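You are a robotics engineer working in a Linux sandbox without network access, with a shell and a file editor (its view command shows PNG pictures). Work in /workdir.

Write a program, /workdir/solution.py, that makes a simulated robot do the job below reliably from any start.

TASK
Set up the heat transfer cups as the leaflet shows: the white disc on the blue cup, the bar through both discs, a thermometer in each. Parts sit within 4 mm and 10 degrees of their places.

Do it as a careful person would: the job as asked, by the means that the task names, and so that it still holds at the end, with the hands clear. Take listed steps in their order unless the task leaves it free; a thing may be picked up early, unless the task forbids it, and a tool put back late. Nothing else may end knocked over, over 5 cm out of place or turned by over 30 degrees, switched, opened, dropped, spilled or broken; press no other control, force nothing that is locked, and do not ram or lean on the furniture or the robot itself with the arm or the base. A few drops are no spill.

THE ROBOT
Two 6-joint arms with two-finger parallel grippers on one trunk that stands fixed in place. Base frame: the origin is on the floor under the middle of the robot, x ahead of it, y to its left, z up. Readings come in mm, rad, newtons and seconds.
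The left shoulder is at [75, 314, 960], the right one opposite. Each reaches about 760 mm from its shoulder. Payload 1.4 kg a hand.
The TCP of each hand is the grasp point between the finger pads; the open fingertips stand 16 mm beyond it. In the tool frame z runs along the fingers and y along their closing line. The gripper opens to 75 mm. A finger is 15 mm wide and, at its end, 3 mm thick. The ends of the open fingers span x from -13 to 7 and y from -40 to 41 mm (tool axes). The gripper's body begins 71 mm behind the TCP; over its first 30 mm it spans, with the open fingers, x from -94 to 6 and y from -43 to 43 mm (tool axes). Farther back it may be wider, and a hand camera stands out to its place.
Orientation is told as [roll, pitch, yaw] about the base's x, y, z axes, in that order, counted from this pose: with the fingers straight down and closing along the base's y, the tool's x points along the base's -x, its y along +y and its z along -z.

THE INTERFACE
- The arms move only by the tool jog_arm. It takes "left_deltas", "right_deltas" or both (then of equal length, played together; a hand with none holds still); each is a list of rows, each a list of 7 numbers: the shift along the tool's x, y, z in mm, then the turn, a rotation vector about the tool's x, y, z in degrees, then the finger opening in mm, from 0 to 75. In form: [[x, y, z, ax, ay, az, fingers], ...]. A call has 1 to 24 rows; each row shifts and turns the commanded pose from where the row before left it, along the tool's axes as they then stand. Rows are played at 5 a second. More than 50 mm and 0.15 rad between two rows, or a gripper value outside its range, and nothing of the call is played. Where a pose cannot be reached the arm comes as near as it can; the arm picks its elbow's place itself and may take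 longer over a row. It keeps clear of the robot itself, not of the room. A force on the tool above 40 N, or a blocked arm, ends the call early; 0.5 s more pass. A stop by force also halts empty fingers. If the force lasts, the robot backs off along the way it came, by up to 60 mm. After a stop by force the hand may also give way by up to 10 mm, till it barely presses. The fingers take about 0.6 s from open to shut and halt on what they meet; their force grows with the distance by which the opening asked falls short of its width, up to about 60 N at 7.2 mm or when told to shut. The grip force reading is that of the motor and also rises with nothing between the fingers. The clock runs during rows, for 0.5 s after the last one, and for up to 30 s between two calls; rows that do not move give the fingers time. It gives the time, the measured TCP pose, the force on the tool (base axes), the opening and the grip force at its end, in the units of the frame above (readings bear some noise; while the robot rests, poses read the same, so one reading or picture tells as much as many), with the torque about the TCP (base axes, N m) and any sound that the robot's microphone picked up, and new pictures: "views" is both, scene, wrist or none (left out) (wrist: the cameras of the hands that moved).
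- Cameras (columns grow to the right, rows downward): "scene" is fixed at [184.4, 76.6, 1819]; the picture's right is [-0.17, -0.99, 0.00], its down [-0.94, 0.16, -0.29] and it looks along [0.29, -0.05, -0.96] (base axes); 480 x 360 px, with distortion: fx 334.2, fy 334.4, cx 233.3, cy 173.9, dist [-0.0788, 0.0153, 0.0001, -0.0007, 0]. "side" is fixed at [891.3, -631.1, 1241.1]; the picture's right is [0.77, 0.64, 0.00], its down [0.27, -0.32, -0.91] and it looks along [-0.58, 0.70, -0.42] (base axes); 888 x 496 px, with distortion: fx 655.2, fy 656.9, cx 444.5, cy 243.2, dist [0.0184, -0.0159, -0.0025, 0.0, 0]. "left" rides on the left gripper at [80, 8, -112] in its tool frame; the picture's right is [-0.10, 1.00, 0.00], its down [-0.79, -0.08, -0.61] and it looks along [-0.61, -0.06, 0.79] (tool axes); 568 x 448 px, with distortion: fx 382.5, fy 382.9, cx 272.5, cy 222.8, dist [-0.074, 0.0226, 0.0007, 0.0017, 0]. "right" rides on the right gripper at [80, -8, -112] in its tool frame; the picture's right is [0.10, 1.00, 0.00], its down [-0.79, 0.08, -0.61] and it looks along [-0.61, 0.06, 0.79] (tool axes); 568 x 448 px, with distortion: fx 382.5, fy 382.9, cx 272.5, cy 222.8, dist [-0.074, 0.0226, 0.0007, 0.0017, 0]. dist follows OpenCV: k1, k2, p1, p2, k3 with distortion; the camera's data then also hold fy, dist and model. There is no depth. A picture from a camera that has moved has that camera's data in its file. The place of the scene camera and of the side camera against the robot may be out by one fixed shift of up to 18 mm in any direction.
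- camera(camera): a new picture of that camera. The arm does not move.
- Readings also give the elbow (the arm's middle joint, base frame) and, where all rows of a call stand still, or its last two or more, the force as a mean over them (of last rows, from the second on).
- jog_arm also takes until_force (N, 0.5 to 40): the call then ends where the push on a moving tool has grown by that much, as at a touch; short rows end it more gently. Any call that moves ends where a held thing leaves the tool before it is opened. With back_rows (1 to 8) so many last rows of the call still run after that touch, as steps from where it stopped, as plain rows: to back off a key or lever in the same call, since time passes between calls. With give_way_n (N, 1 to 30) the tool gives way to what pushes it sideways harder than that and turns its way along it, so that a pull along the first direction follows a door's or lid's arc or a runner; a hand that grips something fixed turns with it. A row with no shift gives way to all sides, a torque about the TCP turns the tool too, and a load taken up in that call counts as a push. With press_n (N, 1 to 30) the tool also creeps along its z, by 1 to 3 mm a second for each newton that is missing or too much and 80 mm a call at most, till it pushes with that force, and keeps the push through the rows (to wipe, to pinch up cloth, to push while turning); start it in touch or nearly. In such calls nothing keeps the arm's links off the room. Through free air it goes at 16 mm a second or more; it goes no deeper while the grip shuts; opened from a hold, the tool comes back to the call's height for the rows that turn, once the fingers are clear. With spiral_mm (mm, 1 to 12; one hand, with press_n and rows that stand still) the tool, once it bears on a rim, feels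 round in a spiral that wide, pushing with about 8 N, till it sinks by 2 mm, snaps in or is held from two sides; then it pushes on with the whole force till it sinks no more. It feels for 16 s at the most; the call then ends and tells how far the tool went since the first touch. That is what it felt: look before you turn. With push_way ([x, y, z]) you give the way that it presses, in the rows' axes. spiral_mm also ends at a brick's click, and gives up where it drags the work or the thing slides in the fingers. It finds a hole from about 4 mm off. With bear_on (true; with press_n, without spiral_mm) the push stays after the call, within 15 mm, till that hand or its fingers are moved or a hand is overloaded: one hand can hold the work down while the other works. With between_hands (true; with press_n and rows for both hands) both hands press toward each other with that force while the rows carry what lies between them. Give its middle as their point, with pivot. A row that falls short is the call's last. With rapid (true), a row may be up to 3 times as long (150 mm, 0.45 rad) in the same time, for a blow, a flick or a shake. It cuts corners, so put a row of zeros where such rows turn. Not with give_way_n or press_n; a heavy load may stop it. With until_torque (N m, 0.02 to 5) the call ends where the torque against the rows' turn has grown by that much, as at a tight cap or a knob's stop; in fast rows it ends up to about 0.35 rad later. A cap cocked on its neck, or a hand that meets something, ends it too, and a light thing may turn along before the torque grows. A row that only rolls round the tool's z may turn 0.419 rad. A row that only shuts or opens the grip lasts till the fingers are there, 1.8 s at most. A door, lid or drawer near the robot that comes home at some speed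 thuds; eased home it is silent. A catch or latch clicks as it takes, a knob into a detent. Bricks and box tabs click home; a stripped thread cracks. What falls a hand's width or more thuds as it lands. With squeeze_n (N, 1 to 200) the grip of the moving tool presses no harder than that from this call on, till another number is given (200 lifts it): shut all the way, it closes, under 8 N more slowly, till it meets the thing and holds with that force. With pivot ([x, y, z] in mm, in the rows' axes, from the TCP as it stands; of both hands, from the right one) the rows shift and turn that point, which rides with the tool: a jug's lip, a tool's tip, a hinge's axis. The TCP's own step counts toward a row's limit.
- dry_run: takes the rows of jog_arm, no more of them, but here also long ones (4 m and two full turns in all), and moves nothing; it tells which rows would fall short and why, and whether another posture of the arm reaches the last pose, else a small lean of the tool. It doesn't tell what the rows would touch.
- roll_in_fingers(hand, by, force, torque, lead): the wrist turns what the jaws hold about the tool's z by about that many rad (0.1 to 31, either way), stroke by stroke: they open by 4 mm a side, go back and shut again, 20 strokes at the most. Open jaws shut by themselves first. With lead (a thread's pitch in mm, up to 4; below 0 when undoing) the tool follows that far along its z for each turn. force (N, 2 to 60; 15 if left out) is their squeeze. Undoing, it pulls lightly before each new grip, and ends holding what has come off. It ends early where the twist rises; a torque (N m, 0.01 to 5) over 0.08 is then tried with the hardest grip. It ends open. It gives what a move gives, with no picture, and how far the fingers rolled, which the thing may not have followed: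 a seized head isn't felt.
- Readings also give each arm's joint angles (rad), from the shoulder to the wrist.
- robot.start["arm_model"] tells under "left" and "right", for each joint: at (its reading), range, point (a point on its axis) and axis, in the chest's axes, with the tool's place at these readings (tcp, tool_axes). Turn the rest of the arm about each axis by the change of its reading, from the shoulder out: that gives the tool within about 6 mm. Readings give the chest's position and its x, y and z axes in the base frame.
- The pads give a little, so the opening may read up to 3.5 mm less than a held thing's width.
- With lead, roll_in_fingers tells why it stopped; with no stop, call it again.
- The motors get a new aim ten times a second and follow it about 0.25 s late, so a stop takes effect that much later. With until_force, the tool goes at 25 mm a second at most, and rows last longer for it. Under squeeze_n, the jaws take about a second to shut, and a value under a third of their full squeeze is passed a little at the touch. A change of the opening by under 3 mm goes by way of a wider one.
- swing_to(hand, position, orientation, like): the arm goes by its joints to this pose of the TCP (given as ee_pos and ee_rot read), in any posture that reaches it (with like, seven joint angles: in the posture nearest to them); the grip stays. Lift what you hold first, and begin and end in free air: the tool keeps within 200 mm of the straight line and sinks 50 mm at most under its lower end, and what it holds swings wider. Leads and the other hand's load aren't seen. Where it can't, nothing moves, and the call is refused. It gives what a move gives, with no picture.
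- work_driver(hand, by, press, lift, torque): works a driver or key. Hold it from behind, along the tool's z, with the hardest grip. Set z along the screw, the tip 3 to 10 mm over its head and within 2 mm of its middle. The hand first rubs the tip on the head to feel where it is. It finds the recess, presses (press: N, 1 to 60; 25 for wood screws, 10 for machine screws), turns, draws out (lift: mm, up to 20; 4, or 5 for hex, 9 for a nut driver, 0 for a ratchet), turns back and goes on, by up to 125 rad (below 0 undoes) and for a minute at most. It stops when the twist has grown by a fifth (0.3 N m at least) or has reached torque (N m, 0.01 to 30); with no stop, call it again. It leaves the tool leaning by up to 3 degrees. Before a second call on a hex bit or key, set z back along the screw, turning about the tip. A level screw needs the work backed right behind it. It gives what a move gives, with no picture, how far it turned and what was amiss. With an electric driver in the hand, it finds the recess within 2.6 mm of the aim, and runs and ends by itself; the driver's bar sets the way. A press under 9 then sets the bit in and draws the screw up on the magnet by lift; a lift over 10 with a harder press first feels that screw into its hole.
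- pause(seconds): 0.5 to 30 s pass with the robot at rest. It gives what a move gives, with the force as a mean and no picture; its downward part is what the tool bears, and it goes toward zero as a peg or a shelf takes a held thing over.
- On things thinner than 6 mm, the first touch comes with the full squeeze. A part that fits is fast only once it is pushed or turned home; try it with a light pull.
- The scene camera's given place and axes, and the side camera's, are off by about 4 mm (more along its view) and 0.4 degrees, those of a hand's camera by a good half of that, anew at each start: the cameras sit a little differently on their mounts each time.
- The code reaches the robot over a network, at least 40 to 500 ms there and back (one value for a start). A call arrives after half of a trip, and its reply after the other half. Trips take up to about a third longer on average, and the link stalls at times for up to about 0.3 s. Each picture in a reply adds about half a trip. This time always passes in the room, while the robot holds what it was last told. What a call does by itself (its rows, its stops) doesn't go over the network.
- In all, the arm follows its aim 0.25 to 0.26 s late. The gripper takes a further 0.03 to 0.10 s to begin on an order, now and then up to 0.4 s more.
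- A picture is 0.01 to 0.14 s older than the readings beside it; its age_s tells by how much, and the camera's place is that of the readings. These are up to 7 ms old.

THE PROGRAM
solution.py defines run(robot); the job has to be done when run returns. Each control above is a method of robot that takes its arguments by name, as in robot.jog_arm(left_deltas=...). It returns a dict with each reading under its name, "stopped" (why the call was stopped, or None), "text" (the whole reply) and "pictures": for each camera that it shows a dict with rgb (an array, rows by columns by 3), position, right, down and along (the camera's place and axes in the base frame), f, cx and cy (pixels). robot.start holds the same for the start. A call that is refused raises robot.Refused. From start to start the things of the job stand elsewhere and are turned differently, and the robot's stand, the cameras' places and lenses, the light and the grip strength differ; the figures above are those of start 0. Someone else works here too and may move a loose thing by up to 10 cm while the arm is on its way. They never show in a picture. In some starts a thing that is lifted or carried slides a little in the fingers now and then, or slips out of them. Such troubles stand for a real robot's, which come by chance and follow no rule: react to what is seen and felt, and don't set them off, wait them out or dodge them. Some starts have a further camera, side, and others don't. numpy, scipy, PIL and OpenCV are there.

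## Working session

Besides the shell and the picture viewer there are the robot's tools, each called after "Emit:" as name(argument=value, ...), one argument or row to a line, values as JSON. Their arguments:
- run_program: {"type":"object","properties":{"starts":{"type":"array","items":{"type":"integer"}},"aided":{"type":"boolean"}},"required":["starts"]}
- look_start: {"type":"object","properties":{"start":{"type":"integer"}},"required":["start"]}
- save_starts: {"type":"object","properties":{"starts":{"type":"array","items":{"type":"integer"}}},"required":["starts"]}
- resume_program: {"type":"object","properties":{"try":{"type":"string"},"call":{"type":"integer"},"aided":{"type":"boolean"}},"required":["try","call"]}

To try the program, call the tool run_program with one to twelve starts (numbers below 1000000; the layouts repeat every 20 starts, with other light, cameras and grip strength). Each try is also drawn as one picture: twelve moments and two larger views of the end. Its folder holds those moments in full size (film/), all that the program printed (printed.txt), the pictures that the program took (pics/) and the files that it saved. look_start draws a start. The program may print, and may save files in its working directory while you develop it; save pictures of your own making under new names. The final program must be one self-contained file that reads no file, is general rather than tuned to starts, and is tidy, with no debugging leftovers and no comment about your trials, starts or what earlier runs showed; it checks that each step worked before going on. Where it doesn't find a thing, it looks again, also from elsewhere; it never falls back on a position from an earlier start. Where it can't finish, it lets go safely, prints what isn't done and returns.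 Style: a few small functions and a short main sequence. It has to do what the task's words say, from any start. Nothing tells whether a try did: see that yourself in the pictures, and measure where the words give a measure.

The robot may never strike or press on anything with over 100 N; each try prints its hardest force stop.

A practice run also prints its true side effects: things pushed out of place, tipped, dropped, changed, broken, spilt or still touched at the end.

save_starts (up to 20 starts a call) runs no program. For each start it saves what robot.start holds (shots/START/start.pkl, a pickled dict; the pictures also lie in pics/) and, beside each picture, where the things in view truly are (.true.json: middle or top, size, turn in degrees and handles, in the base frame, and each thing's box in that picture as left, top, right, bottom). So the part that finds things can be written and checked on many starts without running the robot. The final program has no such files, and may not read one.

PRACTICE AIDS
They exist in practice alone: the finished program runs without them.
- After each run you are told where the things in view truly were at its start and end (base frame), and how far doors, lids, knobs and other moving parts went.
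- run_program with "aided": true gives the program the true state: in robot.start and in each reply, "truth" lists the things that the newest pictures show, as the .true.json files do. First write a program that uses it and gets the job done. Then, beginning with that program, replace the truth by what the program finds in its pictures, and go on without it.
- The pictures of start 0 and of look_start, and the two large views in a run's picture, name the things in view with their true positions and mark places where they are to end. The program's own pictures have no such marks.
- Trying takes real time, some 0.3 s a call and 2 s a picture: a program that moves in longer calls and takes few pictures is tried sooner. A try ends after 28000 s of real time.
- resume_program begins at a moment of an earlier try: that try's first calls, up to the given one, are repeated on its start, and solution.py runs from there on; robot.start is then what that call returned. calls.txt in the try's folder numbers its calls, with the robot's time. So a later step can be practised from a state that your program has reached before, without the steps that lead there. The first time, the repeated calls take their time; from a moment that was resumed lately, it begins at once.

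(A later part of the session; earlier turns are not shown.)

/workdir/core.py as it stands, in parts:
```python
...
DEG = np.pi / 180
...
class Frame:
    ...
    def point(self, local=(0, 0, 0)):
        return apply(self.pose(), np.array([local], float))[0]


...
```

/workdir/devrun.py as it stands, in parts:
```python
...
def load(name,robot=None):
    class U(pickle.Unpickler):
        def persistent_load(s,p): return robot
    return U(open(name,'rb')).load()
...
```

```bash
cd /workdir && cat src/i_look.py src/j_plan.py
```

```text
# ---------------------------------------------------------------- looking

SIGHT = np.array([-0.47, 0, 0.883])
VIEWS = np.array([(azimuth * DEG, dip * DEG, scale) for azimuth in range(0, 360, 12) for dip in (15, 27, 39, 51, 63, 75)
                  for scale in (1, 1.2, 1.5, 1.9, 2.3)])
SWEEP = [(450, 250), (450, -250), (300, 0), (600, 0), (280, 420), (280, -380), (620, 380), (650, -330), (480, 560), (480, -540)]

KIT = ("leaflet", "holder", "stand", "block", "blue cup", "white disc", "black disc", "sleeve", "sleeve", "white cup",
       "bar", "thermometer", "thermometer")
PLAY = {"bar": spread((0.7, 0.7, 0.3), (1.5, 0.2, 0.7)), "thermometer": spread((0.6, 0.6, 0.4), (1.8, 1.8, 0))}


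class Seat:
    """Where a part goes: depth mm down openings, each a thing and a point on it; facing: a frame and a turn."""

    def __init__(self, openings, depth, facing=None, posture=np.eye(4)):
        self.openings, self.depth, self.facing, self.posture, self.spin = openings, depth, facing, posture, 0.0
        self.base = openings[0][0]

    def pose(self, height=0.0):
        points = np.array([thing.point(point) for thing, point in self.openings])
        along = points[-1] - points[0]
        yaw = yaw_of(self.facing[0].pose()) + self.facing[1] if self.facing else np.arctan2(along[1], along[0])
        return upright(*points.mean(0) + (height - self.depth) * Z, yaw) @ self.posture @ upright(0, 0, 0, self.spin)


class Bench:
    """The robot and what it knows of the kit."""

    def __init__(self, robot):
        self.robot, self.world = robot, World()
        self.arms = [Arm(self.world, robot, side) for side in SIDES]
        self.scene = Frame(self.world, None, camera_pose(robot.start["pictures"]["scene"]), spread(9, 0.4))
        self.table = Frame(self.world, None, upright(0, 0, TABLE), np.zeros(6))
        self.things = [Frame(self.world, None, NOWHERE, np.zeros(6), kind) for kind in KIT]
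        self.holder, stand, block = self.find("holder", "stand", "block")
        self.racks = [Seat([(stand, (x, 0, HEIGHTS["stand"])) for x in (-LEG, LEG)], HEIGHTS["stand"] - RACK_FLOOR)]
        self.racks += [Seat([(block, (0, y, HEIGHTS["block"]))], HEIGHTS["block"] - RACK_FLOOR) for y in (BLOCK_HOLE, -BLOCK_HOLE)]
        self.seats = dict(zip(self.find("bar", "thermometer"), self.racks))
        self.missing, self.fallen, self.turned, self.places, self.overviews = set(), set(), set(), [], []
        self.reseat()

    def find(self, *kinds):
        return [thing for kind in kinds for thing in self.things if thing.kind == kind]

    def other(self, arm):
        return self.arms[1 - self.arms.index(arm)]

    def nearest_arm(self, point):
        return min(self.arms, key=lambda arm: np.linalg.norm(point - BASES[arm.side]))

    def around(self, point, radius):
        return [thing for thing in self.things if thing.kind != "leaflet" and np.linalg.norm((thing.point() - point)[:2]) < radius]

    def lose(self, part):
        """Notes that a part has fallen; it may no longer be upright."""
        self.world.settle(part, None, part.pose(), np.zeros(6))
        self.seats.pop(part, None)
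        self.missing.add(part)
        self.fallen.update([part] if part.kind in LYING else [])

    def reseat(self):
        """Takes each seated part to be somewhere within its play again, as any touch may shift it."""
        self.world.loosen(self.holder, standing(0.3, 0.1))
        for part, seat in self.seats.items():
            place = upright(*seat.pose()[:3, 3], yaw_of(part.pose() if seat.facing else seat.pose()))
            play = PLAY.get(part.kind, spread((0.6, 0.6, 0.15), (0.3, 0.3, 2 * bool(seat.facing))))
            self.world.settle(part, seat.base, place, play, pose(place=0.7 * seat.depth * Z))


def vantage(bench, arm, points, span, dip, past=(), cost=lambda azimuth: 0, solids=None):
    """Joint angles from which the hand camera sees the points, about span mm off and dip steep; None if there are none."""
    azimuths, dips, scales = VIEWS.T
    turns = hand_turn(azimuths, np.arccos(-SIGHT[0]) - dips)
    eyes = np.mean(points, axis=0) - span * scales[:, None] * (turns @ SIGHT)
    angles = inverse(arm.side, pose(turns, eyes - turns @ arm.camera.local[:3, 3]))
    costs = strain(angles - arm.offsets) + ((dips - dip) / (22 * DEG)) ** 2 + 3 * (scales - 1) + cost(azimuths)
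    fit = np.isfinite(costs)
    angles, eyes, costs = angles[fit], eyes[fit], costs[fit]
    gaps = clearance(arm.side, angles, arm.balls(), bench.world.solids(but=[arm]) if solids is None else solids)
    costs += np.where(gaps > 24, short_of(gaps, 55, 15), np.inf) + 0.3 * np.abs(angles - arm.angles()).sum(1)
    costs += 12 * hidden(np.array(points), eyes[:, None], bench.world.solids(but=[arm, *past])).mean(1)
    return angles[costs.argmin()] if np.isfinite(costs).any() else None


def bearing(arm, point):
    """The direction in which a hand's camera sees a point."""
    sight = point - arm.camera.point()
    return np.arctan2(sight[1], sight[0])


def unlike(bearings):
    """A cost for looking again from one of these directions."""
    return lambda azimuth: sum(4 * np.cos((azimuth - old) / 2) ** 16 for old in bearings)


def find_slot(bench, picture, disc):
    """Turns a disc's model until its slot and hole lie on those in the picture."""
    relative = inv(picture.camera.pose()) @ disc.pose()
    edges = np.vstack([rows for part in SHAPES[disc.kind][2:] for rows in part.edges(1000 * Z, 2.0)])
    angles, scores = np.arange(0, 360, 6) * DEG, []
    for angle in angles:
        pixels, normals = picture.outline(moved_edges(relative @ upright(0, 0, 0, angle), edges))
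        inner, outer = (cv2.remap(picture.rgb, (pixels + k * normals)[None].astype(np.float32), None, cv2.INTER_LINEAR) for k in (2, -2))
        scores.append(np.tanh(np.log((outer.sum(2) + 9) / (inner.sum(2) + 9)) / 0.25).mean())
    best, scores = np.argmax(scores), np.array(scores)
    rival = scores[np.abs(wrap(angles - angles[best])) > 35 * DEG].max()
    dev("slot", disc, angles[best], scores[best], rival)
    if scores[best] < rival + 0.04:
        return False
    if disc not in bench.turned or abs(wrap(angles[best])) > 10 * DEG:
        bench.world.turn(disc, upright(0, 0, 0, angles[best]))
        bench.world.loosen(disc, spread(0, (0, 0, 5)))
        bench.turned.add(disc)
    return True


def look(bench, arm, things):
    """Fits things to a new picture of a hand's camera, and notes those that are gone; gives the picture and those that fit."""
    world, picture, seen = bench.world, arm.picture(), []
    dev("before", bench, picture, things)
    for root in sorted({thing.root() for thing in things}, key=bench.things.index):
        found = world.see(picture, world.family(root))
        if found:
            bench.missing.discard(root)
        elif root.parent is None and len(Match(world, picture, [root]).visible_edges()[0]) > 70:
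            bench.missing.add(root)
            dev("missing", root.kind)
        if found and "disc" in root.kind and root.parent is None:
            found = world.see(picture, found) if find_slot(bench, picture, root) else []
        seen += found
    dev("picture", bench, picture)
    return picture, seen


def inspect(bench, arm, thing, cost=lambda azimuth: 0):
    """Takes a hand to see a thing and its neighbours."""
    height = HEIGHTS[thing.kind]
    points = [thing.point(share * height * Z) for share in (0.3, 0.6, 1)]
    bench.other(arm).park()
    view = vantage(bench, arm, points, 210 + 0.5 * height, (35 if points[2][2] > TABLE + 100 else 55) * DEG, [thing, thing.parent], cost)
    if view is None:
        raise Trouble("the %s hand finds no place from which to see the %s" % (arm.side, thing.kind))
    arm.travel(view)
    return look(bench, arm, bench.around(thing.point(), 170))


def overview(bench):
    """A picture of the scene camera with the arms out of the way."""
    for arm in bench.arms:
        arm.park()
    picture = Picture(bench.robot.camera(camera="scene")["pictures"]["scene"], bench.scene)
    picture.cover(bench.world.solids())
    bench.overviews.append(picture.rgb)
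    return picture


def sweep(bench, places, span):
    """Yields those of the places on the table that a hand can see from above, each with its picture."""
    tried = []
    for place in places:
        point = bench.table.point((*place, 0))
        arm = bench.nearest_arm(point)
        bench.other(arm).park()
        view = vantage(bench, arm, [point], span, 60 * DEG, cost=unlike([old for there, old in tried if there is place]))
        if view is not None:
            arm.travel(view)
            tried.append((place, bearing(arm, point)))
            picture = look(bench, arm, bench.around(point, 250))[0]
            picture.cover(bench.world.solids(but=[arm]))
            yield place, picture


def find_standing(bench, things):
    """Finds things with the scene camera and, failing that, with the hands' cameras."""
    for _, picture in chain([(None, overview(bench))], sweep(bench, SWEEP, 420)):
        bench.missing -= {thing for thing in things if thing in bench.missing and spot(bench.world, picture, thing)}
        dev("picture", bench, picture)
        if not bench.missing.intersection(things):
            return


def find_mouth(bench, arm, cup):
    """Sees a fallen cup or sleeve end on, to tell which way its mouth points."""
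    heading, tried = np.arctan2(cup.pose()[1, 2], cup.pose()[0, 2]), []
    for _ in range(3):
        picture = inspect(bench, arm, cup, lambda azimuth: 25 * np.sin(azimuth - heading) ** 2 + 5 * unlike(tried)(azimuth))[0]
        if face_mouth(bench.world, picture, cup):
            return
        tried.append(bearing(arm, cup.point()))


def find_fallen(bench, part):
    """Finds a part that has fallen, first where the scene camera shows something new."""
    for place, picture in sweep(bench, 2 * odd_places(overview(bench), bench.overviews[0]) + SWEEP, 330):
        found = seek(bench.world, picture, part, place)
        dev("picture", bench, picture)
        if found:
            if part.kind not in PLAY:
                find_mouth(bench, picture.camera.parent, part)
            return bench.missing.discard(part)


def survey(bench):
    """Finds the missing things."""
    missing = [thing for thing in bench.things if thing in bench.missing]
    for thing in missing:
        thing.parent, thing.local = None, NOWHERE @ upright(0, 0, 0, yaw_of(thing.pose()))
    if set(missing) - bench.fallen:
        find_standing(bench, [thing for thing in missing if thing not in bench.fallen])
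    for thing in missing:
        if thing in bench.missing and thing.kind in LYING:
            bench.fallen.add(thing)
            find_fallen(bench, thing)
        if thing in bench.missing:
            raise Trouble("the %s is nowhere to be seen" % thing.kind)


def locate(bench, thing, arm=None):
    """Sees a thing from near by; where it is not found, it is looked for anew."""
    tried = []
    for _ in range(5):
        bench.reseat()
        hand = arm or bench.nearest_arm(thing.point())
        picture, seen = inspect(bench, hand, thing, unlike(tried))
        if thing in seen and not bench.missing:
            return picture
        tried.append(bearing(hand, thing.point()))
        if len(tried) % 2 == 0 and thing.root() not in seen:
            bench.missing.add(thing.root())
        if len(tried) == 4 and thing not in seen and thing.kind in HOLDS:
            bench.lose(thing)
        survey(bench)
    raise Trouble("the %s is not recognised" % thing.kind)


def read_label(bench):
    """Sees the holder with both hands, and turns its model so that the red label is at -y; tells whether that worked."""
    holder, votes = bench.holder, []
    faces = [np.array([(x, y, 13) for x in np.linspace(-100, 100, 41)]) for y in (-49, 49)]
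    for arm in 2 * bench.arms:
        picture, seen = inspect(bench, arm, holder, lambda azimuth: (1 + len(votes)) * np.cos(azimuth - yaw_of(holder.pose())) ** 2)
        if holder not in seen:
            picture = locate(bench, holder, arm)
        eye = (inv(holder.pose()) @ arm.camera.pose())[:3, 3]
        points = apply(holder.pose(), faces[int(eye[1] > 0)])
        colours = picture.colours(points[~hidden(points, arm.camera.point(), bench.world.solids(but=[arm, holder]))])
        plain = len(colours) > 8 and abs(eye[1]) > 49 + 0.15 * np.linalg.norm(eye)
        red = plain and np.mean(colours[:, 0] > 2.4 * colours[:, 1]) > 0.25
        dev("label", eye, colours)
        votes.append(plain * (1 + red) * (1 if red == (eye[1] < 0) else -1))
        if len(votes) > 1 and sum(votes):
            bench.world.turn(holder, upright(0, 0, 0, np.pi * (sum(votes) < 0)))
            return True
    return False


def get_bearings(bench):
    """Finds the kit and gauges both arms against the holder; begins anew if the holder was moved meanwhile."""
    memory = bench.world.memory()
    for _ in range(3):
        bench.world.recall(memory)
        bench.missing, bench.turned = set(bench.things) - set(bench.seats), set()
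        survey(bench)
        before = inv(bench.scene.pose()) @ bench.holder.pose()
        labelled = read_label(bench)
        bench.missing.add(bench.holder)
        survey(bench)
        change = inv(before) @ inv(bench.scene.pose()) @ bench.holder.pose()
        dev("change", change[:3, 3], yaw_of(change) / DEG)
        if labelled and np.linalg.norm(change[:2, 3]) < 7 and abs(change[1, 0]) < 3 * DEG:
            bench.places = [thing.point() for thing in bench.things[1:-3]]
            return
    raise Trouble("the holder's place and label cannot be made out")


# ---------------------------------------------------------------- choosing a grip

# For each part: the height at which it is held, how deep in the fingers, and the least and most opening with it.
HOLDS = {"sleeve": (48, 2, 55, 64), "white cup": (68, 10, 44, 53), "blue cup": (68, 10, 44, 53), "white disc": (15, 10, 52.5, 62),
         "black disc": (15, 10, 52.5, 62), "bar": (119, 4, 15, 30), "thermometer": (187, 2, 3.5, 11)}
YAWS, PITCHES = np.arange(0, 360, 6) * DEG, np.r_[-88:0:8, 0:90:4] * DEG
BAR_LEANS = np.array([(pitch, roll) for pitch in range(-48, 49, 8) for roll in range(-90, 91, 6)]) * DEG
OTHER_HOLDS = {"bar": [], "thermometer": [pose(place=-55 * Z), pose(place=-105 * Z)]}
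STANDOFF, HOVER = 45, 22


def grips(kind, place):
    """The ways to hold a part that has this pose, as tool poses in its frame and their costs; the second axis runs round it."""
    height, depth = HOLDS[kind][:2]
    if kind == "bar":
        yaws, (pitches, rolls) = np.array([0, np.pi]), BAR_LEANS.T[..., None]
        costs = (pitches / 0.6) ** 2 + (rolls / 0.5) ** 2 + short_of(-np.abs(rolls), -1.05, 0.1) * (not has_toppled(place))
    else:
        yaws, pitches, rolls = YAWS, PITCHES[:, None], 0.0
        costs = ((pitches - 0.28) / 0.5) ** 2
    tools, costs = pose(hand_turn(yaws, pitches, rolls), height * Z) @ pose(place=(3, 0, -depth)), costs + 0 * yaws
    if not has_toppled(place):
        return tools @ pose(place=-6 * (kind == "thermometer") * np.sin(pitches[..., None]) ** 20 * Z), costs
    others = OTHER_HOLDS.get(kind, [end_over_end(kind)])
    tools, costs = np.vstack([change @ tools for change in [np.eye(4), *others]]), np.vstack([costs] + [costs + 10] * len(others))
    placed = place @ tools
    tips = apply(placed, patch((-13, 7), (-open_width(kind) / 2, open_width(kind) / 2), 16))[..., 2].min(-1)
    back = np.maximum(TABLE + 0.5 - tips, 0) / np.maximum(-placed[..., 2, 2], 0.1)
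    return tools @ pose(place=-back[..., None] * Z), np.where(depth + back < 15, costs / 4 + short_of(-back, -8, 1.5), np.inf)


def open_width(kind):
    return min(75, HOLDS[kind][3] + 22)


def effort(bench, arm, part, place, tools, rise):
    """The cost of each way to hold a part at a place, to rise with it and to leave it."""
    tools = place @ tools
    angles = inverse(arm.side, np.array([tools, tools @ pose(place=-STANDOFF * Z), shifted(tools, rise * Z)]))
    costs = strain(angles - arm.offsets).max(0)
    fit = np.isfinite(costs)
    own = moved_solids(place, SOLIDS[part.kind][:2 if part.kind == "bar" else 0])
    balls, solids = balls_of(arm.side, open_width(part.kind)), np.concatenate([bench.world.solids(but=[part, *bench.arms]), own])
    tips = balls[:, 4] < 15
    gaps = np.minimum(clearance(arm.side, angles[:, fit], balls[~tips], solids), 4 * clearance(arm.side, angles[:, fit], balls[tips], solids)).min(0)
    costs[fit] += np.where(gaps > -2, short_of(gaps, 24, 10) + short_of(gaps, 9, 2), np.inf)
    return costs


def rise_of(part):
    """How far a part is lifted to come clear of what it stands in."""
    rim = part.parent.point(HEIGHTS[part.parent.kind] * Z)[2] if part.parent else TABLE
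    return 12 + max(rim - part.point()[2], 50 if has_toppled(part.pose()) else 10)


def seat_effort(bench, arm, part, seat, tools):
    seat.spin = 0.0
    return effort(bench, arm, part, seat.pose(), tools, seat.depth + HOVER + 5)


def free_spots(bench, part):
    """Empty spots on the table, within the area that the kit took up; the handiest come first."""
    pairs = np.array(bench.places)[bench.world.rng.integers(len(bench.places), size=(300, 2))]
    spots = pairs[:, 0] + bench.world.rng.random((300, 1)) * (pairs[:, 1] - pairs[:, 0])
    gaps = np.min([distance(spots + height * Z, bench.world.solids(but=[part, *bench.arms])) for height in (15, 90)], axis=0)
    return sorted(spots[gaps > 62, :2], key=lambda point: np.linalg.norm(point - (380, 0)))[:60:6]


def standing_stops(bench, part):
    """Empty places where a part can stand for a while."""
    if part.kind not in PLAY:
        return [Seat([(bench.table, (*place, 0))], 0) for place in free_spots(bench, part)]
    holes = [Seat([(disc, HOLE)], CUP_FLOOR) for disc in bench.seats if "disc" in disc.kind]
    stops = bench.racks[:1] if part.kind == "bar" else bench.racks[1:] + holes
    return [stop for stop in stops if all(thing.kind != part.kind for thing in bench.around(stop.pose()[:3, 3], 12) if thing in bench.seats)]


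def lying_stops(bench, part):
    """Places where a toppled part can be laid down, to be taken again another way."""
    places, solids = [part.point(MIDDLES[part.kind])[:2]] + free_spots(bench, part)[::2], bench.world.solids(but=[part, *bench.arms])
    stops = [Seat([(bench.table, (*place, 0))], 0, posture=posture) for place in places for posture in lying(part.kind, 45)]
    return [stop for stop in stops if distance(apply(stop.pose(), skin(SHAPES[part.kind])), solids).min() > 15]


def plan_move(bench, part, seat, spurned):
    """The arm and grip that take a part to its seat, or else to a stop on the way: (arm, grip, seat)."""
    def efforts(place, tools):
        return np.array([seat_effort(bench, arm, part, place, tools) for arm in bench.arms])

    def spun(cost):
        return cost if seat.facing else cost.min(2, keepdims=True)

    def least():
        return min(options, key=lambda option: option[0].min())

    toppled, (tools, costs) = has_toppled(part.pose()), grips(part.kind, part.pose())
    taking = costs + [effort(bench, arm, part, part.pose(), tools, rise_of(part) + 5) for arm in bench.arms]
    for arm, approach in spurned:
        taking[bench.arms.index(arm)] += 6 * np.maximum((part.pose() @ tools)[..., :3, 2] @ approach, 0) ** 30
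    seating = spun(efforts(seat, tools))
    options, onward = [(taking + seating, seat, 0)], seating
    for stop in standing_stops(bench, part) if least()[0].min() > 6 else ():
        there = efforts(stop, tools)
        for steps in range(0, len(YAWS), 2) if seat.facing else [0]:
            turned = np.roll(there, -steps, 2)
            rest = spun(turned) + 5 + (0 if toppled else (costs + turned + seating).min())
            options.append((taking + rest, stop, steps))
            onward = np.minimum(onward, rest)
    for stop in lying_stops(bench, part) if toppled and least()[0].min() > 20 else ():
        regrips, recosts = grips(part.kind, stop.pose())
        options.append((taking + spun(efforts(stop, tools)) + 10 + (recosts + efforts(stop, regrips) + onward).min(), stop, 0))
    total, target, steps = least()
    if not np.isfinite(total.min()):
        raise Trouble("the %s is out of reach" % part.kind)
    if seat.facing and target is not seat:
        target.facing = bench.table, YAWS[steps]
    hand, *grip = np.unravel_index(total.argmin(), total.shape)
    dev("plan", part, bench.arms[hand], tools[tuple(grip)], total.min(), target is seat)
    return bench.arms[hand], tools[tuple(grip)], target


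def choose_spin(bench, arm, part, seat):
    """Picks the turn about the upright in which a held part is best put down; gives its cost."""
    spins = np.radians([0] if seat.facing else [0, 180] if part.kind == "bar" else range(0, 360, 5))
    tools = upright(0, 0, 0, spins) @ inv(part.local)
    costs = seat_effort(bench, arm, part, seat, tools)
    costs += np.nan_to_num(inverse(arm.side, seat.pose() @ tools)[:, 4:] ** 2).sum(1)
    seat.spin = spins[costs.argmin()]
    return costs.min()
```

```bash
cd /workdir && cat src/k_hands.py src/m_main.py
```

```text
# ---------------------------------------------------------------- taking a part

def home_in(arm, goal, tolerance):
    """Glides the tool to a pose, and again while it rests too far off."""
    for _ in range(4):
        arm.glide(goal, step=5, rest=2)
        if np.linalg.norm((goal - arm.pose())[:3, 3] * (1, 1, 0.5)) < tolerance:
            return


def holds(arm, part):
    return HOLDS[part.kind][2] < arm.opening < HOLDS[part.kind][3]


def take_hold(bench, arm, part):
    """Shuts the fingers, which centre the part and square it up."""
    arm.relax()
    arm.fingers(0)
    dev("grip", arm, part)
    if not holds(arm, part):
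        back_off(arm, part)
        raise Trouble("the fingers missed the %s" % part.kind)
    held, middle = inv(arm.pose()) @ part.pose(), HOLDS[part.kind][0] * Z
    axis = held[:3, 0 if part.kind == "bar" else 2]
    turn = rot(np.cross(axis, unit(axis * (1, 0, 1)))) @ held[:3, :3]
    held = pose(turn, apply(held, middle[None])[0] * (1, 0, 1) - turn @ middle)
    bench.world.settle(part, arm, arm.pose() @ held, spread((1.5, 0.7, 1.5), (1, 2.5, 1.5)), pose(turn.T, middle))
    if part.kind == "bar":
        bench.world.loosen(part, spread(0, (5, 0, 0)), pose(place=middle))
    bench.seats.pop(part, None)
    arm.load = part


def back_off(arm, part):
    """Opens the fingers and draws them back."""
    arm.fingers(open_width(part.kind))
    arm.load = None
    arm.glide(arm.pose() @ pose(place=-STANDOFF * Z), step=6)


def has_moved(thing, former):
    change = inv(former) @ thing.pose()
    return np.linalg.norm(change[:3, 3]) > 12 or np.linalg.norm(rotvec(change)) > 15 * DEG


def pick_up(bench, arm, part, grip):
    """Takes a part from where it stands."""
    bench.other(arm).park()
    arm.fingers(open_width(part.kind))
    back = pose(place=-STANDOFF * Z)
    arm.travel(inverse(arm.side, part.pose() @ grip @ back))
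    near = {thing: thing.pose() for thing in bench.around(part.point(), 110)}
    for _ in range(3):
        if part not in look(bench, arm, list(near))[1] or bench.missing or any(map(has_moved, near, near.values())):
            raise Trouble("the %s or a neighbour is not where it was" % part.kind)
        if np.linalg.norm((part.pose() @ grip @ back - arm.pose())[:3, 3]) < 6:
            break
        arm.glide(part.pose() @ grip @ back)
    home_in(arm, part.pose() @ grip @ pose(place=-24 * Z), 2.5)
    home_in(arm, part.pose() @ grip, 1.8)
    if has_toppled(part.pose()) and part.kind == "thermometer":
        arm.sink(np.eye(4), 4, False)
    lifts = shifted(arm.pose(), np.outer(rise_of(part) + np.arange(15, -4, -3), Z))
    if not arm.reaches(lifts).any():
        back_off(arm, part)
        raise Trouble("the %s cannot be lifted clear" % part.kind)
    take_hold(bench, arm, part)
    arm.glide(lifts[arm.reaches(lifts).argmax()], step=5)
    see_load(bench, arm, part)


def see_load(bench, arm, part):
    """Checks that a part is still held, and sees how it lies in the fingers and what is near it."""
    if not holds(arm, part):
        raise Trouble("the %s has slipped out of the fingers" % part.kind)
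    bench.world.loosen(part, spread((0.7, 0.1, 0.7), (0.2, 1, 0.2)), pose(part.local[:3, :3].T, HOLDS[part.kind][0] * Z))
    look(bench, arm, bench.around(part.point(), 135))


# ---------------------------------------------------------------- putting a part in

# For each part: how many side views it needs, the doubt and the miss that it allows (mm), and the lever of its turn.
CARE = {"sleeve": (0, 1.0, 1.2, 3), "white cup": (0, 0.8, 1.0, 3), "blue cup": (0, 0.8, 1.0, 3), "white disc": (1, 0.6, 0.8, 20),
        "black disc": (1, 0.6, 0.8, 20), "bar": (2, 0.7, 0.7, LEG), "thermometer": (2, 0.7, 0.7, 3)}
ASIDES = [(0, 0, 0), (0, 0, 0), (1.2, 0, 0), (-0.6, 1, 0), (-0.6, -1, 0)]


def miss_of(part, seat):
    return part.point() - seat.pose()[:3, 3]


def doubt_of(bench, part, seat):
    return max(bench.world.doubt(part, *opening) for opening in seat.openings)


def over_mouth(arm, part, seat, height, aside):
    """The part's pose from which the shoulder alone lowers it by height into the middle of its opening."""
    angles = inverse(arm.side, shifted(seat.pose(seat.depth - 1.5), aside) @ inv(part.local))
    if not slack(angles - arm.offsets) > 0:
        raise Trouble("the %s's place is out of reach" % part.kind)
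    angles[1] += (height + 1.5) / arm.rates(part.local)[2, 1]
    return forward(arm.side, angles) @ part.local


def glance(bench, part):
    """Each hand that is near a part looks at it from where it is; tells whether one of them saw it."""
    hands = [arm for arm in bench.arms if np.linalg.norm(arm.camera.point() - part.point()) < 450]
    return any([part in look(bench, arm, bench.around(part.point(), 135))[1] for arm in hands])


def watch(bench, arm, part, seat, bearings):
    """Lets the other hand see a held part's foot and its opening from a new side, if it can get there."""
    helper, tool = bench.other(arm), seat.pose() @ inv(part.local)
    points = [thing.point(point) + z * Z for thing, point in seat.openings for z in (2, 12, 30)]
    ahead = [arm_solids(arm.side, angles, open_width(part.kind)) for angles in inverse(arm.side, np.array([tool, tool @ pose(place=-STANDOFF * Z)]))]
    view = vantage(bench, helper, points, 190, 35 * DEG, [part, seat.base],
                   lambda azimuth: sum(6 * np.cos(azimuth - old) ** 4 + 30 * np.cos(azimuth - old) ** 100 for old in bearings[-2:]),
                   np.nan_to_num(np.concatenate([bench.world.solids(but=[helper]), *ahead]), nan=1e3))
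    if view is not None and np.abs(view - helper.angles()).max() > 3 * DEG:
        helper.travel(view)
        bearings.append(bearing(helper, points[0]))
        look(bench, helper, bench.around(points[0], 135))


def line_up(bench, arm, part, seat, attempt):
    """Brings a held part's foot just over its opening, as both hands' cameras see it."""
    views, doubt, tolerance, lever = CARE[part.kind]
    weights, aside = np.array([1, 1, 1, 25, 25, lever]), ASIDES[attempt]
    arm.glide(shifted(arm.pose(), max(seat.depth + 10 - miss_of(part, seat)[2], 0) * Z), step=4, free=False)
    arm.glide(over_mouth(arm, part, seat, 11, aside) @ inv(part.local), step=5)
    arm.relax()
    see_load(bench, arm, part)
    bearings = [] if part.kind in PLAY else [bearing(arm, part.point())]
    for turn in range(4):
        for count in range(2 if turn else 4):
            if (turn == 0 and count < max(views, attempt > 0)) or doubt_of(bench, part, seat) > doubt:
                watch(bench, arm, part, seat, bearings)
        if doubt_of(bench, part, seat) > 3 * doubt or bench.missing:
            raise Trouble("the %s and its place cannot be seen well" % part.kind)
        if not arm.trim(over_mouth(arm, part, seat, 5.5, aside), part.local, weights, tolerance * 1.3 ** turn, 6):
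            return
        glance(bench, part)


def lower(arm, part, seat, height):
    """Lets a part down to just over a height in its seat, into the mouth by the shoulder alone; tells whether it got there."""
    miss = miss_of(part, seat)
    wanted = miss[2]
    while height + 3 < miss[2] < wanted + 9.5:
        astray, sunk = np.linalg.norm(miss[:2]), seat.depth - miss[2]
        if astray > (15 if sunk > 4 else 7):
            break
        held_up = sunk > -1.5 and miss[2] > wanted + (6 if sunk > 4 else 3.2)
        if held_up or sunk < 4:
            wanted = min(wanted, miss[2]) - 3
            arm.sink(part.local, miss[2] - wanted, held_up)
        else:
            wanted = min(wanted, miss[2]) - np.clip(min(wanted - height - 1.5, sunk, 20 - 6 * astray), 1.5, 12)
            arm.glide(seat.pose(wanted) @ inv(part.local), step=4, rest=2, free=wanted > 3)
        miss = miss_of(part, seat)
        dev("lower", arm, part, seat, wanted)
    return miss[2] < height + 4.5


def let_go(bench, arm, part, seat):
    """Eases a part to the middle of its seat, so that nothing is left pushed aside, and opens the fingers."""
    for _ in range(2):
        if np.linalg.norm(miss_of(part, seat)[:2]) > 1.2:
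            arm.glide(seat.pose(max(miss_of(part, seat)[2], 1.5)) @ inv(part.local), step=5, rest=2, free=False)
            dev("lower", arm, part, seat, 1.5)
    arm.relax()
    height = max(miss_of(part, seat)[2], 0)
    bench.world.settle(part, seat.base, shifted(part.pose(), -0.8 * height * Z),
                       spread((1.2, 1.2, 1.5 + height / 3), (2.5, 2.5, 2)), level_axes(part.kind, part.pose()))
    back_off(arm, part)


def put_in(bench, arm, part, seat):
    """Lets a part that is held over its seat down into it and lets go; what is well in is never pulled out again."""
    for attempt in range(len(ASIDES)):
        line_up(bench, arm, part, seat, attempt)
        if not seat.facing and part.kind != "bar":
            seat.spin += yaw_of(inv(seat.pose()) @ part.pose())
        dev("hover", bench, arm, part, seat)
        if seat.depth > 50 and lower(arm, part, seat, 32):
            glance(bench, part)
            bench.reseat()
            dev("hover", bench, arm, part, seat)
        if lower(arm, part, seat, 0) or miss_of(part, seat)[2] < seat.depth - 15:
            return let_go(bench, arm, part, seat)
        arm.relax()
        bench.reseat()
    arm.glide(shifted(arm.pose(), (seat.depth + HOVER - miss_of(part, seat)[2]) * Z), step=4, free=False)
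    raise Trouble("the %s does not go in" % part.kind)


def in_place(part, seat):
    miss, turn = inv(seat.pose()) @ part.pose(), 6 * DEG if seat.facing else np.pi
    sideways = np.linalg.norm(apply(miss, MIDDLES[part.kind][None])[0, :2])
    return sideways < 3.5 and abs(miss[2, 3]) < 2.5 and tilt_of(miss) < 3.5 * DEG and abs(yaw_of(miss)) <= turn


def check_seat(bench, arm, part, seat):
    """Notes a part that was let go as seated, once pictures show that it is all the way down."""
    seen, tried = [glance(bench, part)], []
    dev("placed", bench, part, seat)
    while not (any(seen) and in_place(part, seat)):
        if len(tried) == 2:
            return
        tried.append(bearing(arm, part.point()))
        seen.append(part in inspect(bench, arm, part, unlike(tried))[1])
        dev("placed", bench, part, seat)
    bench.seats[part] = seat
    bench.reseat()


# ---------------------------------------------------------------- getting each step done

def put_down(bench, arm, part, place):
    """Lowers a held part onto the table in this pose and lets go."""
    arm.glide(shifted(place, 8 * Z) @ inv(part.local), step=5)
    arm.glide(shifted(place, -2 * Z) @ inv(part.local), step=3, free=False)
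    arm.relax()
    bench.world.settle(part, None, place, standing(4, 4), level_axes(part.kind, place))
    back_off(arm, part)


def deliver(bench, arm, part, seat):
    """Carries a held part to a seat or stop and leaves it there."""
    if not np.isfinite(choose_spin(bench, arm, part, seat)):
        raise Trouble("the %s cannot be brought to its place" % part.kind)
    bench.other(arm).park()
    arm.travel(inverse(arm.side, seat.pose(seat.depth + HOVER) @ inv(part.local)))
    see_load(bench, arm, part)
    if seat.depth:
        put_in(bench, arm, part, seat)
        check_seat(bench, arm, part, seat)
    else:
        put_down(bench, arm, part, seat.pose())


def set_aside(bench, arm):
    """Stands a held part in the handiest empty place."""
    part = arm.load
    stops = sorted(standing_stops(bench, part), key=lambda stop: choose_spin(bench, arm, part, stop))
    if not stops:
        raise Trouble("there is no room for the %s" % part.kind)
    deliver(bench, arm, part, stops[0])


def lay_down(bench, arm):
    """The last resort: lowers a held part until it touches something, and lets go."""
    part = arm.load
    for _ in range(60):
        height = arm.pose()[2, 3]
        arm.glide(shifted(arm.pose(), -12 * Z), step=4, free=False)
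        if arm.pose()[2, 3] > height - 4:
            break
    bench.world.settle(part, None, part.pose(), standing(20, 10))
    back_off(arm, part)


def succeeds(bench, action, *arguments):
    try:
        action(*arguments)
    except (Trouble, bench.robot.Refused) as trouble:
        dev("trouble", trouble)
        return False
    return True


def take_stock(bench, target):
    """Notes a part that has left the fingers, and finds again whatever has gone from its place."""
    for arm in bench.arms:
        if arm.load:
            arm.play(rest=1)
        if arm.load and not holds(arm, arm.load):
            part = arm.load
            beneath = [seat for seat in bench.racks + [target] if seat.depth and np.linalg.norm(miss_of(part, seat)[:2]) < 8]
            if beneath:
                let_go(bench, arm, part, beneath[0])
                check_seat(bench, arm, part, beneath[0])
            if part not in bench.seats:
                bench.lose(part)
                arm.load = None
                arm.fingers(75)
    survey(bench)


def fit_part(bench, part, seat):
    """Gets a part into its seat, if need be by way of a stop and with several tries."""
    spurned, target, failures, troubles = [], seat, 0, []
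    for _ in range(12):
        try:
            take_stock(bench, target)
            if bench.seats.get(part) is seat:
                return
            if part.parent not in bench.arms:
                locate(bench, part)
                arm, grip, target = plan_move(bench, part, seat, spurned)
                spurned.append((arm, (part.pose() @ grip)[:3, 2]))
                pick_up(bench, arm, part, grip)
                failures = 0
            if failures < 2:
                deliver(bench, part.parent, part, target)
                spurned.clear()
            else:
                set_aside(bench, part.parent)
        except (Trouble, bench.robot.Refused) as trouble:
            dev("trouble", trouble)
            failures += 1
            troubles.append(str(trouble))
            if troubles.count(str(trouble)) > 3:
                raise
    raise Trouble("the %s could not be fitted" % part.kind)


# ---------------------------------------------------------------- the job

def steps_of(bench):
    """The leaflet's steps as (part, seat); the cold side is the holder's -x, the hot side its +x."""
    sleeves = sorted(bench.find("sleeve"), key=lambda sleeve: (inv(bench.holder.pose()) @ sleeve.pose())[0, 3])
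    cups, discs = bench.find("white cup", "blue cup"), bench.find("black disc", "white disc")
    right = BASES[bench.nearest_arm(bench.find("block")[0].point()).side]
    sides = sorted((0, 1), key=lambda i: -np.linalg.norm(bench.holder.point(WELLS[i]) - right))
    thermometers = sorted(bench.find("thermometer"), key=lambda thing: np.linalg.norm(thing.point() - right))
    return ([(sleeves[i], Seat([(bench.holder, WELLS[i])], 14)) for i in sides]
            + [(cups[i], Seat([(sleeves[i], 60 * Z)], 54)) for i in sides]
            + [(discs[i], Seat([(cups[i], 75 * Z)], 7.6, (bench.holder, np.pi * i))) for i in sides]
            + [(bench.find("bar")[0], Seat([(disc, SLOT) for disc in discs], CUP_FLOOR))]
            + [(thermometer, Seat([(discs[i], HOLE)], CUP_FLOOR)) for thermometer, i in zip(thermometers, sides)])


def clear_hands(bench):
    """Puts down whatever is still held and takes both hands away."""
    for arm in bench.arms:
        for action in (set_aside, lay_down):
            if arm.load:
                succeeds(bench, action, bench, arm)
        if not succeeds(bench, arm.park):
            succeeds(bench, arm.park)


def run(robot):
    bench = Bench(robot)
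    try:
        get_bearings(bench)
        for part, seat in steps_of(bench):
            fit_part(bench, part, seat)
    except (Trouble, robot.Refused) as trouble:
        left = [part.kind for part in bench.things[4:] if part not in bench.seats or part.root() is not bench.holder]
        print("Not finished: %s. Not in place: %s." % (trouble, ", ".join(left)))
    clear_hands(bench)
```

```bash
cd /workdir && grep -nE 'TEXT|TROUBLE|DROP|PLAN|STEP' runs/018_start85/log.txt | cut -c1-330; ls runs/018_start85 | head -100 | tr '\n' ' '; sed -n 165,180p runs/018_start85/calls.txt | cut -c1-300
```

```text
9:=== STEP 0 after call 16 t 69 real 54
12:PLAN sleeve [537.5 406.7 739.9] yaw -0 left pitch 16 cost 0.0 direct
17:DROP sleeve [534.3 328.5 919.6] after call 29
18:  TEXT 30 None ['heard: thud']
19:TROUBLE c31 test drop @ ['deliver:1824', 'travel:73']
28:PLAN sleeve [599.6 280.2 740.3] yaw -0 left pitch 60 cost 6.7 direct
36:TROUBLE c60 the sleeve and its place cannot be seen well @ ['deliver:1827', 'put_in:1772', 'line_up:1730']
128:=== STEP 1 after call 170 t 605 real 787
129:TROUBLE c175 the right arm stopped: out of reach @ ['locate:1409', 'inspect:1328', 'travel:74', 'travel:1167', 'follow:1107', 'play:1097']
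130:TROUBLE c176 the right arm stopped: out of reach @ ['locate:1409', 'inspect:1328', 'travel:74', 'travel:1167', 'follow:1107', 'play:1097']
131:TROUBLE c177 the right arm stopped: out of reach @ ['locate:1409', 'inspect:1328', 'travel:74', 'travel:1167', 'follow:1107', 'play:1097']
132:TROUBLE c178 the right arm stopped: out of reach @ ['locate:1409', 'inspect:1328', 'travel:74', 'travel:1167', 'follow:1107', 'play:1097']
b002.pkl b003.pkl b005.pkl b006.pkl b007.pkl b008.pkl b010.pkl b011.pkl b012.pkl b013.pkl b014.pkl b015.pkl b017.pkl b019.pkl b021.pkl b023.pkl b025.pkl b027.pkl b029.pkl b031.pkl b033.pkl b035.pkl b037.pkl b039.pkl b041.pkl b043.pkl b045.pkl b047.pkl b049.pkl b051.pkl b053.pkl b055.pkl b057.pkl b058.pkl b059.pkl b060.pkl b061.pkl calls.txt fail.pkl film film.png log.txt o001.jpg o002.jpg o003.jpg o004.jpg o005.jpg o006.jpg o007.jpg o008.jpg o009.jpg o010.jpg o011.jpg o012.jpg o013.jpg o014.jpg o015.jpg o016.jpg o017.jpg o018.jpg o019.jpg o020.jpg o021.jpg o022.jpg o023.jpg o024.jpg o025.jpg o026.jpg o027.jpg o028.jpg o029.jpg o030.jpg o031.jpg o032.jpg o033.jpg o034.jpg o035.jpg o036.jpg o037.jpg o038.jpg o039.jpg o040.jpg o041.jpg o042.jpg o043.jpg o044.jpg o045.jpg o046.jpg o047.jpg o048.jpg o049.jpg o050.jpg o051.jpg o052.jpg o053.jpg o054.jpg o055.jpg o056.jpg o057.jpg o058.jpg 165 596.0 s jog_arm
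166 597.8 s jog_arm
167 598.7 s jog_arm
168 600.9 s jog_arm
169 604.1 s jog_arm
170 605.1 s jog_arm
171 611.5 s jog_arm
172 617.0 s jog_arm
173 619.0 s jog_arm
174 624.6 s jog_arm
175 625.5 s jog_arm
176 626.5 s jog_arm
177 627.6 s jog_arm
178 628.6 s jog_arm
179 634.2 s jog_arm
180 636.2 s jog_arm
```

```bash
cd /workdir && grep -vE '^pic|trim|lower' runs/018_start88/log.txt | cut -c1-250
```

```text
  change [ 0.2 -1.4 -1.9] -0.039496642925353195
FOUND lea [771.   68.2] -94; hol [479.8 342. ] -90; sta [479.6 -74.8] -75; blo [ 582.  -283.5] -73; blc [ 572.8 -126.8] -0; whi [ 587.8 -390.9] -0; bli [305.3 121.4] 178; sle [365.9 308.2] -0; sle [227.7 244. ] -0; whc [494.4  78.9] -0; bar [479.8 -7
=== STEP 0 after call 27 t 111 real 96
PLAN sleeve [365.8 308.4 739.9] yaw -0 left pitch 16 cost 0.0 direct
  grip c39 opening 58.7 force 26.4 point [-1.  -0.2  2.6]
DROP sleeve [400.3 390.9 833.6] after call 42
TROUBLE c44 test drop @ ['deliver:1824', 'travel:73']
  seek sleeve 59 [227.1 245.1 769.9] az 62 tilt 0; 52 [298.4 354.1 770. ] az -141 tilt 90; 57 [299.1 353.7 768.4] az -141 tilt 89;
   truth [([231.0, 246.0, 770.0], 114.0, 0), ([303.0, 353.0, 770.0], 129.0, 90)]
  mouth sleeve 103 0.9894625878240386 0.9894625878240386
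PLAN sleeve [224.7 247.  739.9] yaw 0 left pitch 40 cost 7.8 direct
  grip c68 opening 59.4 force 26.5 point [-4.   0.2  2.5]
  hover c85 xyz [ 2.5  2.1 19.3] rot [-0.9 -1.4 -0. ] sd 0.44 point [-3.8 -0.1  1.1]
PLACED sleeve xyz [-0.1 -0.1  0.1] rot [-0.3 -1.1 -0.1] at [477.5 399.4 750.7]
   truth [([484.0, 397.0, 780.0], [750.0, 810.0], -143.0, 0), ([303.0, 353.0, 770.0], [730.0, 811.0], 129.0, 90)]
=== STEP 1 after call 96 t 300 real 297
  missing sleeve
  seek sleeve 53 [295.  355.7 770. ] az -141 tilt 90; 11 [299.1 359.  770.1] az 39 tilt 90; 58 [295.8 355.6 768.8] az -141 tilt 89;
   truth [([484.0, 397.0, 780.0], -143.0, 0), ([303.0, 353.0, 770.0], 129.0, 90)]
  mouth sleeve 125 0.9032706923721074 0.9032706923721074
PLAN sleeve [318.4 374.6 769.8] yaw -140 left pitch 72 cost 16.3 RELAY
  grip c162 opening 59.1 force 31.4 point [-3.6 -0.7  2.5]
TROUBLE c164 the sleeve cannot be brought to its place @ ['deliver:1822']
TROUBLE c165 the sleeve cannot be brought to its place @ ['deliver:1822']
TROUBLE c166 the sleeve cannot be brought to its place @ ['set_aside:1839', 'deliver:1822']
TROUBLE c167 the sleeve cannot be brought to its place @ ['set_aside:1839', 'deliver:1822']
Traceback (most recent call last):
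  File "/workdir/devrun.py", line 86, in run
    S['step']=i; fit_part(bench,*steps[i])
                 ~~~~~~~~^^^^^^^^^^^^^^^^^
  File "/workdir/core.py", line 1899, in fit_part
    set_aside(bench, part.parent)
    ~~~~~~~~~^^^^^^^^^^^^^^^^^^^^
  File "/workdir/core.py", line 1839, in set_aside
    deliver(bench, arm, part, stops[0])
    ~~~~~~~^^^^^^^^^^^^^^^^^^^^^^^^^^^^
  File "/workdir/core.py", line 1822, in deliver
    raise Trouble("the %s cannot be brought to its place" % part.kind)
core.Trouble: the sleeve cannot be brought to its place

TROUBLE c167 the sleeve cannot be brought to its place @ ['set_aside:1839', 'deliver:1822']
```

```bash
cd /workdir && sed -n 1,60p runs/018_start85/log.txt | cut -c1-260; cat > /tmp/a.py <<'E'
import sys; sys.path.insert(0,'/workdir')
import os; os.chdir('/tmp')
import devrun
from core import *
b=devrun.load('/workdir/runs/018_start85/fail.pkl')
for a in b.arms:
    print(a.side,a.joints/DEG,a.command/DEG,a.offsets/DEG,a.lags/DEG); print(a.reply['text'][:1500])
b,steps,i,c=devrun.load('/workdir/runs/018_start85/step1.pkl')
for a in b.arms:
    print(a.side,a.joints/DEG,a.command/DEG,a.offsets/DEG,a.lags/DEG)
print(steps[1][0].point())
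E
python /tmp/a.py
```

```text
pic 1 c3 t11 scene [0.52 s2] lea 0.61/94 | [0.75 s2] hol 0.89/84 | [0.47 s1] sta 0.79/28,bar 0.43/57 | [0.52 s2] blo 0.84/33,the 0.49/41,the 0.50/40 | [0.28 s0] blc 0.40/34 | [0.68 s0] whi 0.92/42 | [0.34 s0] bli 0.48/36 | [0.51 s0] sle 0.72/36 | [0.50 s0] sle
pic 2 c6 t27 left [0.90 s5] hol 0.96/452 | NO[0.43 s1] blc 0.81/17
pic  label [ 30.3 136.7 184.6] 37 [111.  83.  55.]
pic 3 c12 t54 right [0.90 s5] hol 0.95/442 | [0.70 s7] blc 0.85/87
pic  label [-61.9 138.8 190.5] 36 [103.   76.   51.5]
pic 4 c16 t69 scene [0.76 s1] hol 0.90/84
  change [-0.1 -0.3 -2. ] 0.037214901819303765
FOUND lea [855.9  22.2] -109; hol [463.3  72.4] 79; sta [ 638.6 -144.4] -80; blo [ 466.1 -264.8] -85; blc [602.2 126.7] -0; whi [ 515.4 -172.5] -0; bli [496.8 299.7] -0; sle [538.7 406.3] -0; sle [601.8 277. ] 0; whc [441.6 398.5] -0; bar [ 638.7 -144.3] -80; 
=== STEP 0 after call 16 t 69 real 54
pic  slot black disc 66 1.00/0.65
pic 5 c19 t79 left [0.55 s1] bli 0.62/111 | [0.78 s1] bli 0.90/111 | [0.72 s1] sle 0.79/178 | [0.59 s3] sle 0.73/75 | [0.84 s3] whc 0.95/132
PLAN sleeve [537.5 406.7 739.9] yaw -0 left pitch 16 cost 0.0 direct
pic 6 c22 t88 left [0.67 s4] sle 0.73/272 | [0.67 s2] whc 0.99/32
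  grip c26 opening 59.0 force 29.7 point [-1.9 -0.2  2.3]
pic  slot black disc 0 0.67/0.33
pic 7 c28 t101 left [0.71 s3] bli 0.85/85 | [0.73 s0] bli 0.86/85 | [0.63 s1] sle 0.67/308
DROP sleeve [534.3 328.5 919.6] after call 29
  TEXT 30 None ['heard: thud']
TROUBLE c31 test drop @ ['deliver:1824', 'travel:73']
pic  slot black disc 0 1.00/0.69
pic 8 c39 t130 left [0.75 s1] bli 0.87/100 | [0.75 s0] bli 0.87/100 | [0.63 s5] sle 0.74/103 | [0.75 s1] whc 0.99/49
  seek sleeve 32 [598.3 279.4 770.1] az -16 tilt 0; 32 [594.8 399.4 769.9] az -129 tilt 90; 42 [595.9 278.7 773.4] az -39 tilt 1;
   truth [([596.0, 270.0, 770.0], 124.0, 0), ([588.0, 393.0, 770.0], 142.0, 90)]
pic 9 c39 t130 left [0.63 s4] sle 0.75/103
pic 10 c41 t145 left [0.72 s7] blc 0.86/102 | NO[0.54 s1] bli 0.99/18 | [0.72 s2] sle 0.78/207 | [0.73 s1] sle 0.78/207
  mouth sleeve 122 0.9883750826522515 0.9883750826522515
pic 11 c43 t150 left [0.73 s2] blc 0.86/99 | NO[0.52 s2] bli 0.99/17 | [0.70 s1] sle 0.75/213 | [0.70 s1] sle 0.75/213
PLAN sleeve [599.6 280.2 740.3] yaw -0 left pitch 60 cost 6.7 direct
pic  slot black disc 138 0.21/0.19
pic 12 c47 t164 left [0.70 s4] bli 0.84/86 | [0.69 s8] sle 0.82/107 | [0.71 s3] sle 0.82/107
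  grip c52 opening 58.4 force 28.5 point [-0.9  0.3  2.2]
  missing sleeve
pic 13 c54 t179 left [0.58 s5] sle 0.75/58 | NO[0.26 s4] sle 0.31/139
pic 14 c56 t187 left [0.78 s2] hol 0.85/190 | [0.75 s1] sle 0.85/112
pic 15 c60 t194 left [0.72 s1] hol 0.77/227 | [0.74 s0] sle 0.83/122
TROUBLE c60 the sleeve and its place cannot be seen well @ ['deliver:1827', 'put_in:1772', 'line_up:1730']
pic 16 c65 t209 scene 
pic 17 c68 t221 left [0.85 s1] hol 0.95/142 | [0.53 s1] blc 0.68/55 | [0.75 s0] sle 0.84/121 | [0.84 s4] whc 0.95/124
pic 18 c68 t221 left 
pic  slot white disc 354 0.98/0.65
pic 19 c73 t243 right [0.65 s5] sta 0.87/93,bar 0.57/105 | [0.72 s5] blo 0.94/104,the 0.70/48,the 0.65/106 | [0.76 s0] whi 0.89/87 | [0.76 s0] whi 0.90/87
pic 20 c73 t243 right 
pic 21 c79 t269 left [0.87 s2] hol 0.95/177 | [0.75 s0] sle 0.84/120
pic 22 c79 t269 left 
pic  slot white disc 6 0.96/0.65
pic 23 c81 t277 left [0.83 s3] hol 0.91/174 | [0.54 s1] bar 0.69/53 | [0.70 s3] blc 0.80/118 | [0.76 s0] whi 0.90/84 | [0.77 s0] whi 0.90/84 | [0.69 s0] sle 0.78/122
pic 24 c81 t277 left 
pic  slot black disc 0 0.99/0.69
pic 25 c84 t292 left [0.78 s1] bli 0.94/75 | [0.78 s0] bli 0.93/75 | [0.79 s0] sle 0.90/106 | [0.77 s8] whc 0.94/90
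pic 26 c84 t292 left 
pic 27 c89 t313 right [0.77 s15] blo 0.95/121,the 0.79/65,the 0.74/79
pic 28 c89 t313 right 
pic  slot black disc 0 1.00/0.72
pic 29 c94 t334 left [0.70 s0] bli 0.84/73 | [0.70 s0] bli 0.84/73 | [0.75 s0] sle 0.85/107 | [0.73 s0] whc 0.97/44
pic 30 c94 t334 left 
pic  slot white disc 0 0.96/0.65
pic 31 c99 t353 right [0.64 s4] sta 0.84/53 | [0.67 s16] blo 0.94/154,the 0.57/50,the 0.57/134 | [0.72 s2] whi 0.88/74 | [0.73 s0] whi 0.87/74
pic 32 c99 t353 right 
pic 33 c103 t369 left [0.78 s0] sle 0.89/107 | [0.86 s2] whc 0.96/135
pic 34 c103 t369 left 
left [79.9  1.1 89.7 75.5 -3.  -4.5] [79.8  2.  88.5 76.  -3.6 -3.9] [ 0.3 -0.1 -0.2 -0.6  3.1  4.6] [[-0.4 -1.2 -1.  -1.4 -0.5 -0.5]
 [ 0.   0.9  0.6  0.5  0.8  0.7]]
time: 619.0
left_ee_pos: [122.3, 578.6, 1037.1]
left_ee_rot: [-0.072, -0.234, 1.475]
left_contact_force: [1.5, -1.7, -1.7]
left_mean force: [0.38, -1.74, -1.52]
left_moment: [-0.01, 0.0, 0.05]
left_opening: 75.0
left_gripper_force: 0.0
left_joint angles: [-1.393, 0.019, 0.0, 1.566, 1.318, 1.518, 0.08]
left_elbow: [64.2, 325.1, 1224.0]
right_ee_pos: [100.6, -578.8, 1032.4]
right_ee_rot: [0.009, -0.202, -1.489]
right_contact_force: [0.7, 1.5, -1.2]
right_mean force: [0.19, 0.8, -0.36]
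right_moment: [-0.02, 0.01, 0.0]
right_opening: 75.0
right_gripper_force: 0.0
right_joint angles: [-1.433, 0.037, 0.0, 1.564, 1.339, 1.574, 0.056]
right_elbow: [64.1, -329.1, 1223.9]
left joints allow a turn about the tool's z of: [2.269, -2.094]
chest position: [-0.0, -0.1, 959.9]
chest axes: [[1.0, 0.0, 0.0], [0.0, 1.0, 0.0], [0.0, 0.0, 1.0]]
right [-24.8 -24.8 133.2  74.4   0.7   5.8] [-24.8 -24.8 133.2  74.4   0.7   5.8] [ 1.5 -0.2 -1.6 -1.4 -0.  -3.5] [[-0.2 -1.1 -0.4 -0.9 -0.4 -0.4]
 [ 0.5  0.4  1.   0.3  0.4  0.7]]
time: 628.6
left_ee_pos: [122.1, 579.0, 1037.9]
left_ee_rot: [-0.072, -0.235, 1.477]
left_contact_force: [0.3, 0.0, -1.0]
left_moment: [0.01, 0.02, 0.05]
left_opening: 75.0
left_gripper_force: 0.0
left_joint angles: [-1.395, 0.021, 0.0, 1.562, 1.318, 1.518, 0.08]
left_elbow: [64.2, 325.1, 1224.0]
right_ee_pos: [157.9, -338.1, 941.3]
right_ee_rot: [0.007, 0.052, -0.534]
right_contact_force: [0.7, -1.2, 1.1]
right_moment: [0.03, 0.0, 0.02]
right_opening: 75.0
right_gripper_force: 0.0
right_joint angles: [-0.433, -0.431, 0.0, 2.325, 1.3, 1.559, 0.101]
right_elbow: [-22.0, -261.9, 1200.0]
right hand out of reach, approached as far as the arm can: row 1 (row 1: the arm would meet the robot's body; short by 7.0 mm and 0.035 rad)
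right joints allow a turn about the tool's z of: [0.698, 0.0]
chest position: [-0.0, -0.1, 959.9]
chest axes: [[1.0, 0.0, 0.0], [0.0, 1.0, 0.0], [0.0, 0.0, 1.0]]
left [-40.4  25.7 133.8 -24.7  41.9 -38.6] [-40.7  24.5 134.6 -24.2  42.8 -39. ] [ 0.3 -0.1 -0.2 -0.6  3.1  4.6] [[-0.3 -1.1 -0.8 -1.4 -0.5 -0.5]
 [ 0.1  0.9  0.7  0.5  0.9  0.6]]
right [-81.8   1.8  90.4  76.5  -0.2   3.3] [-81.9   2.   90.2  76.7  -0.5   3. ] [ 1.5 -0.2 -1.6 -1.4 -0.  -3.5] [[-0.2 -1.1 -0.4 -0.9 -0.4 -0.4]
 [ 0.5  0.4  1.   0.3  0.4  0.7]]
[ 208.3 -329.2  800.1]
```

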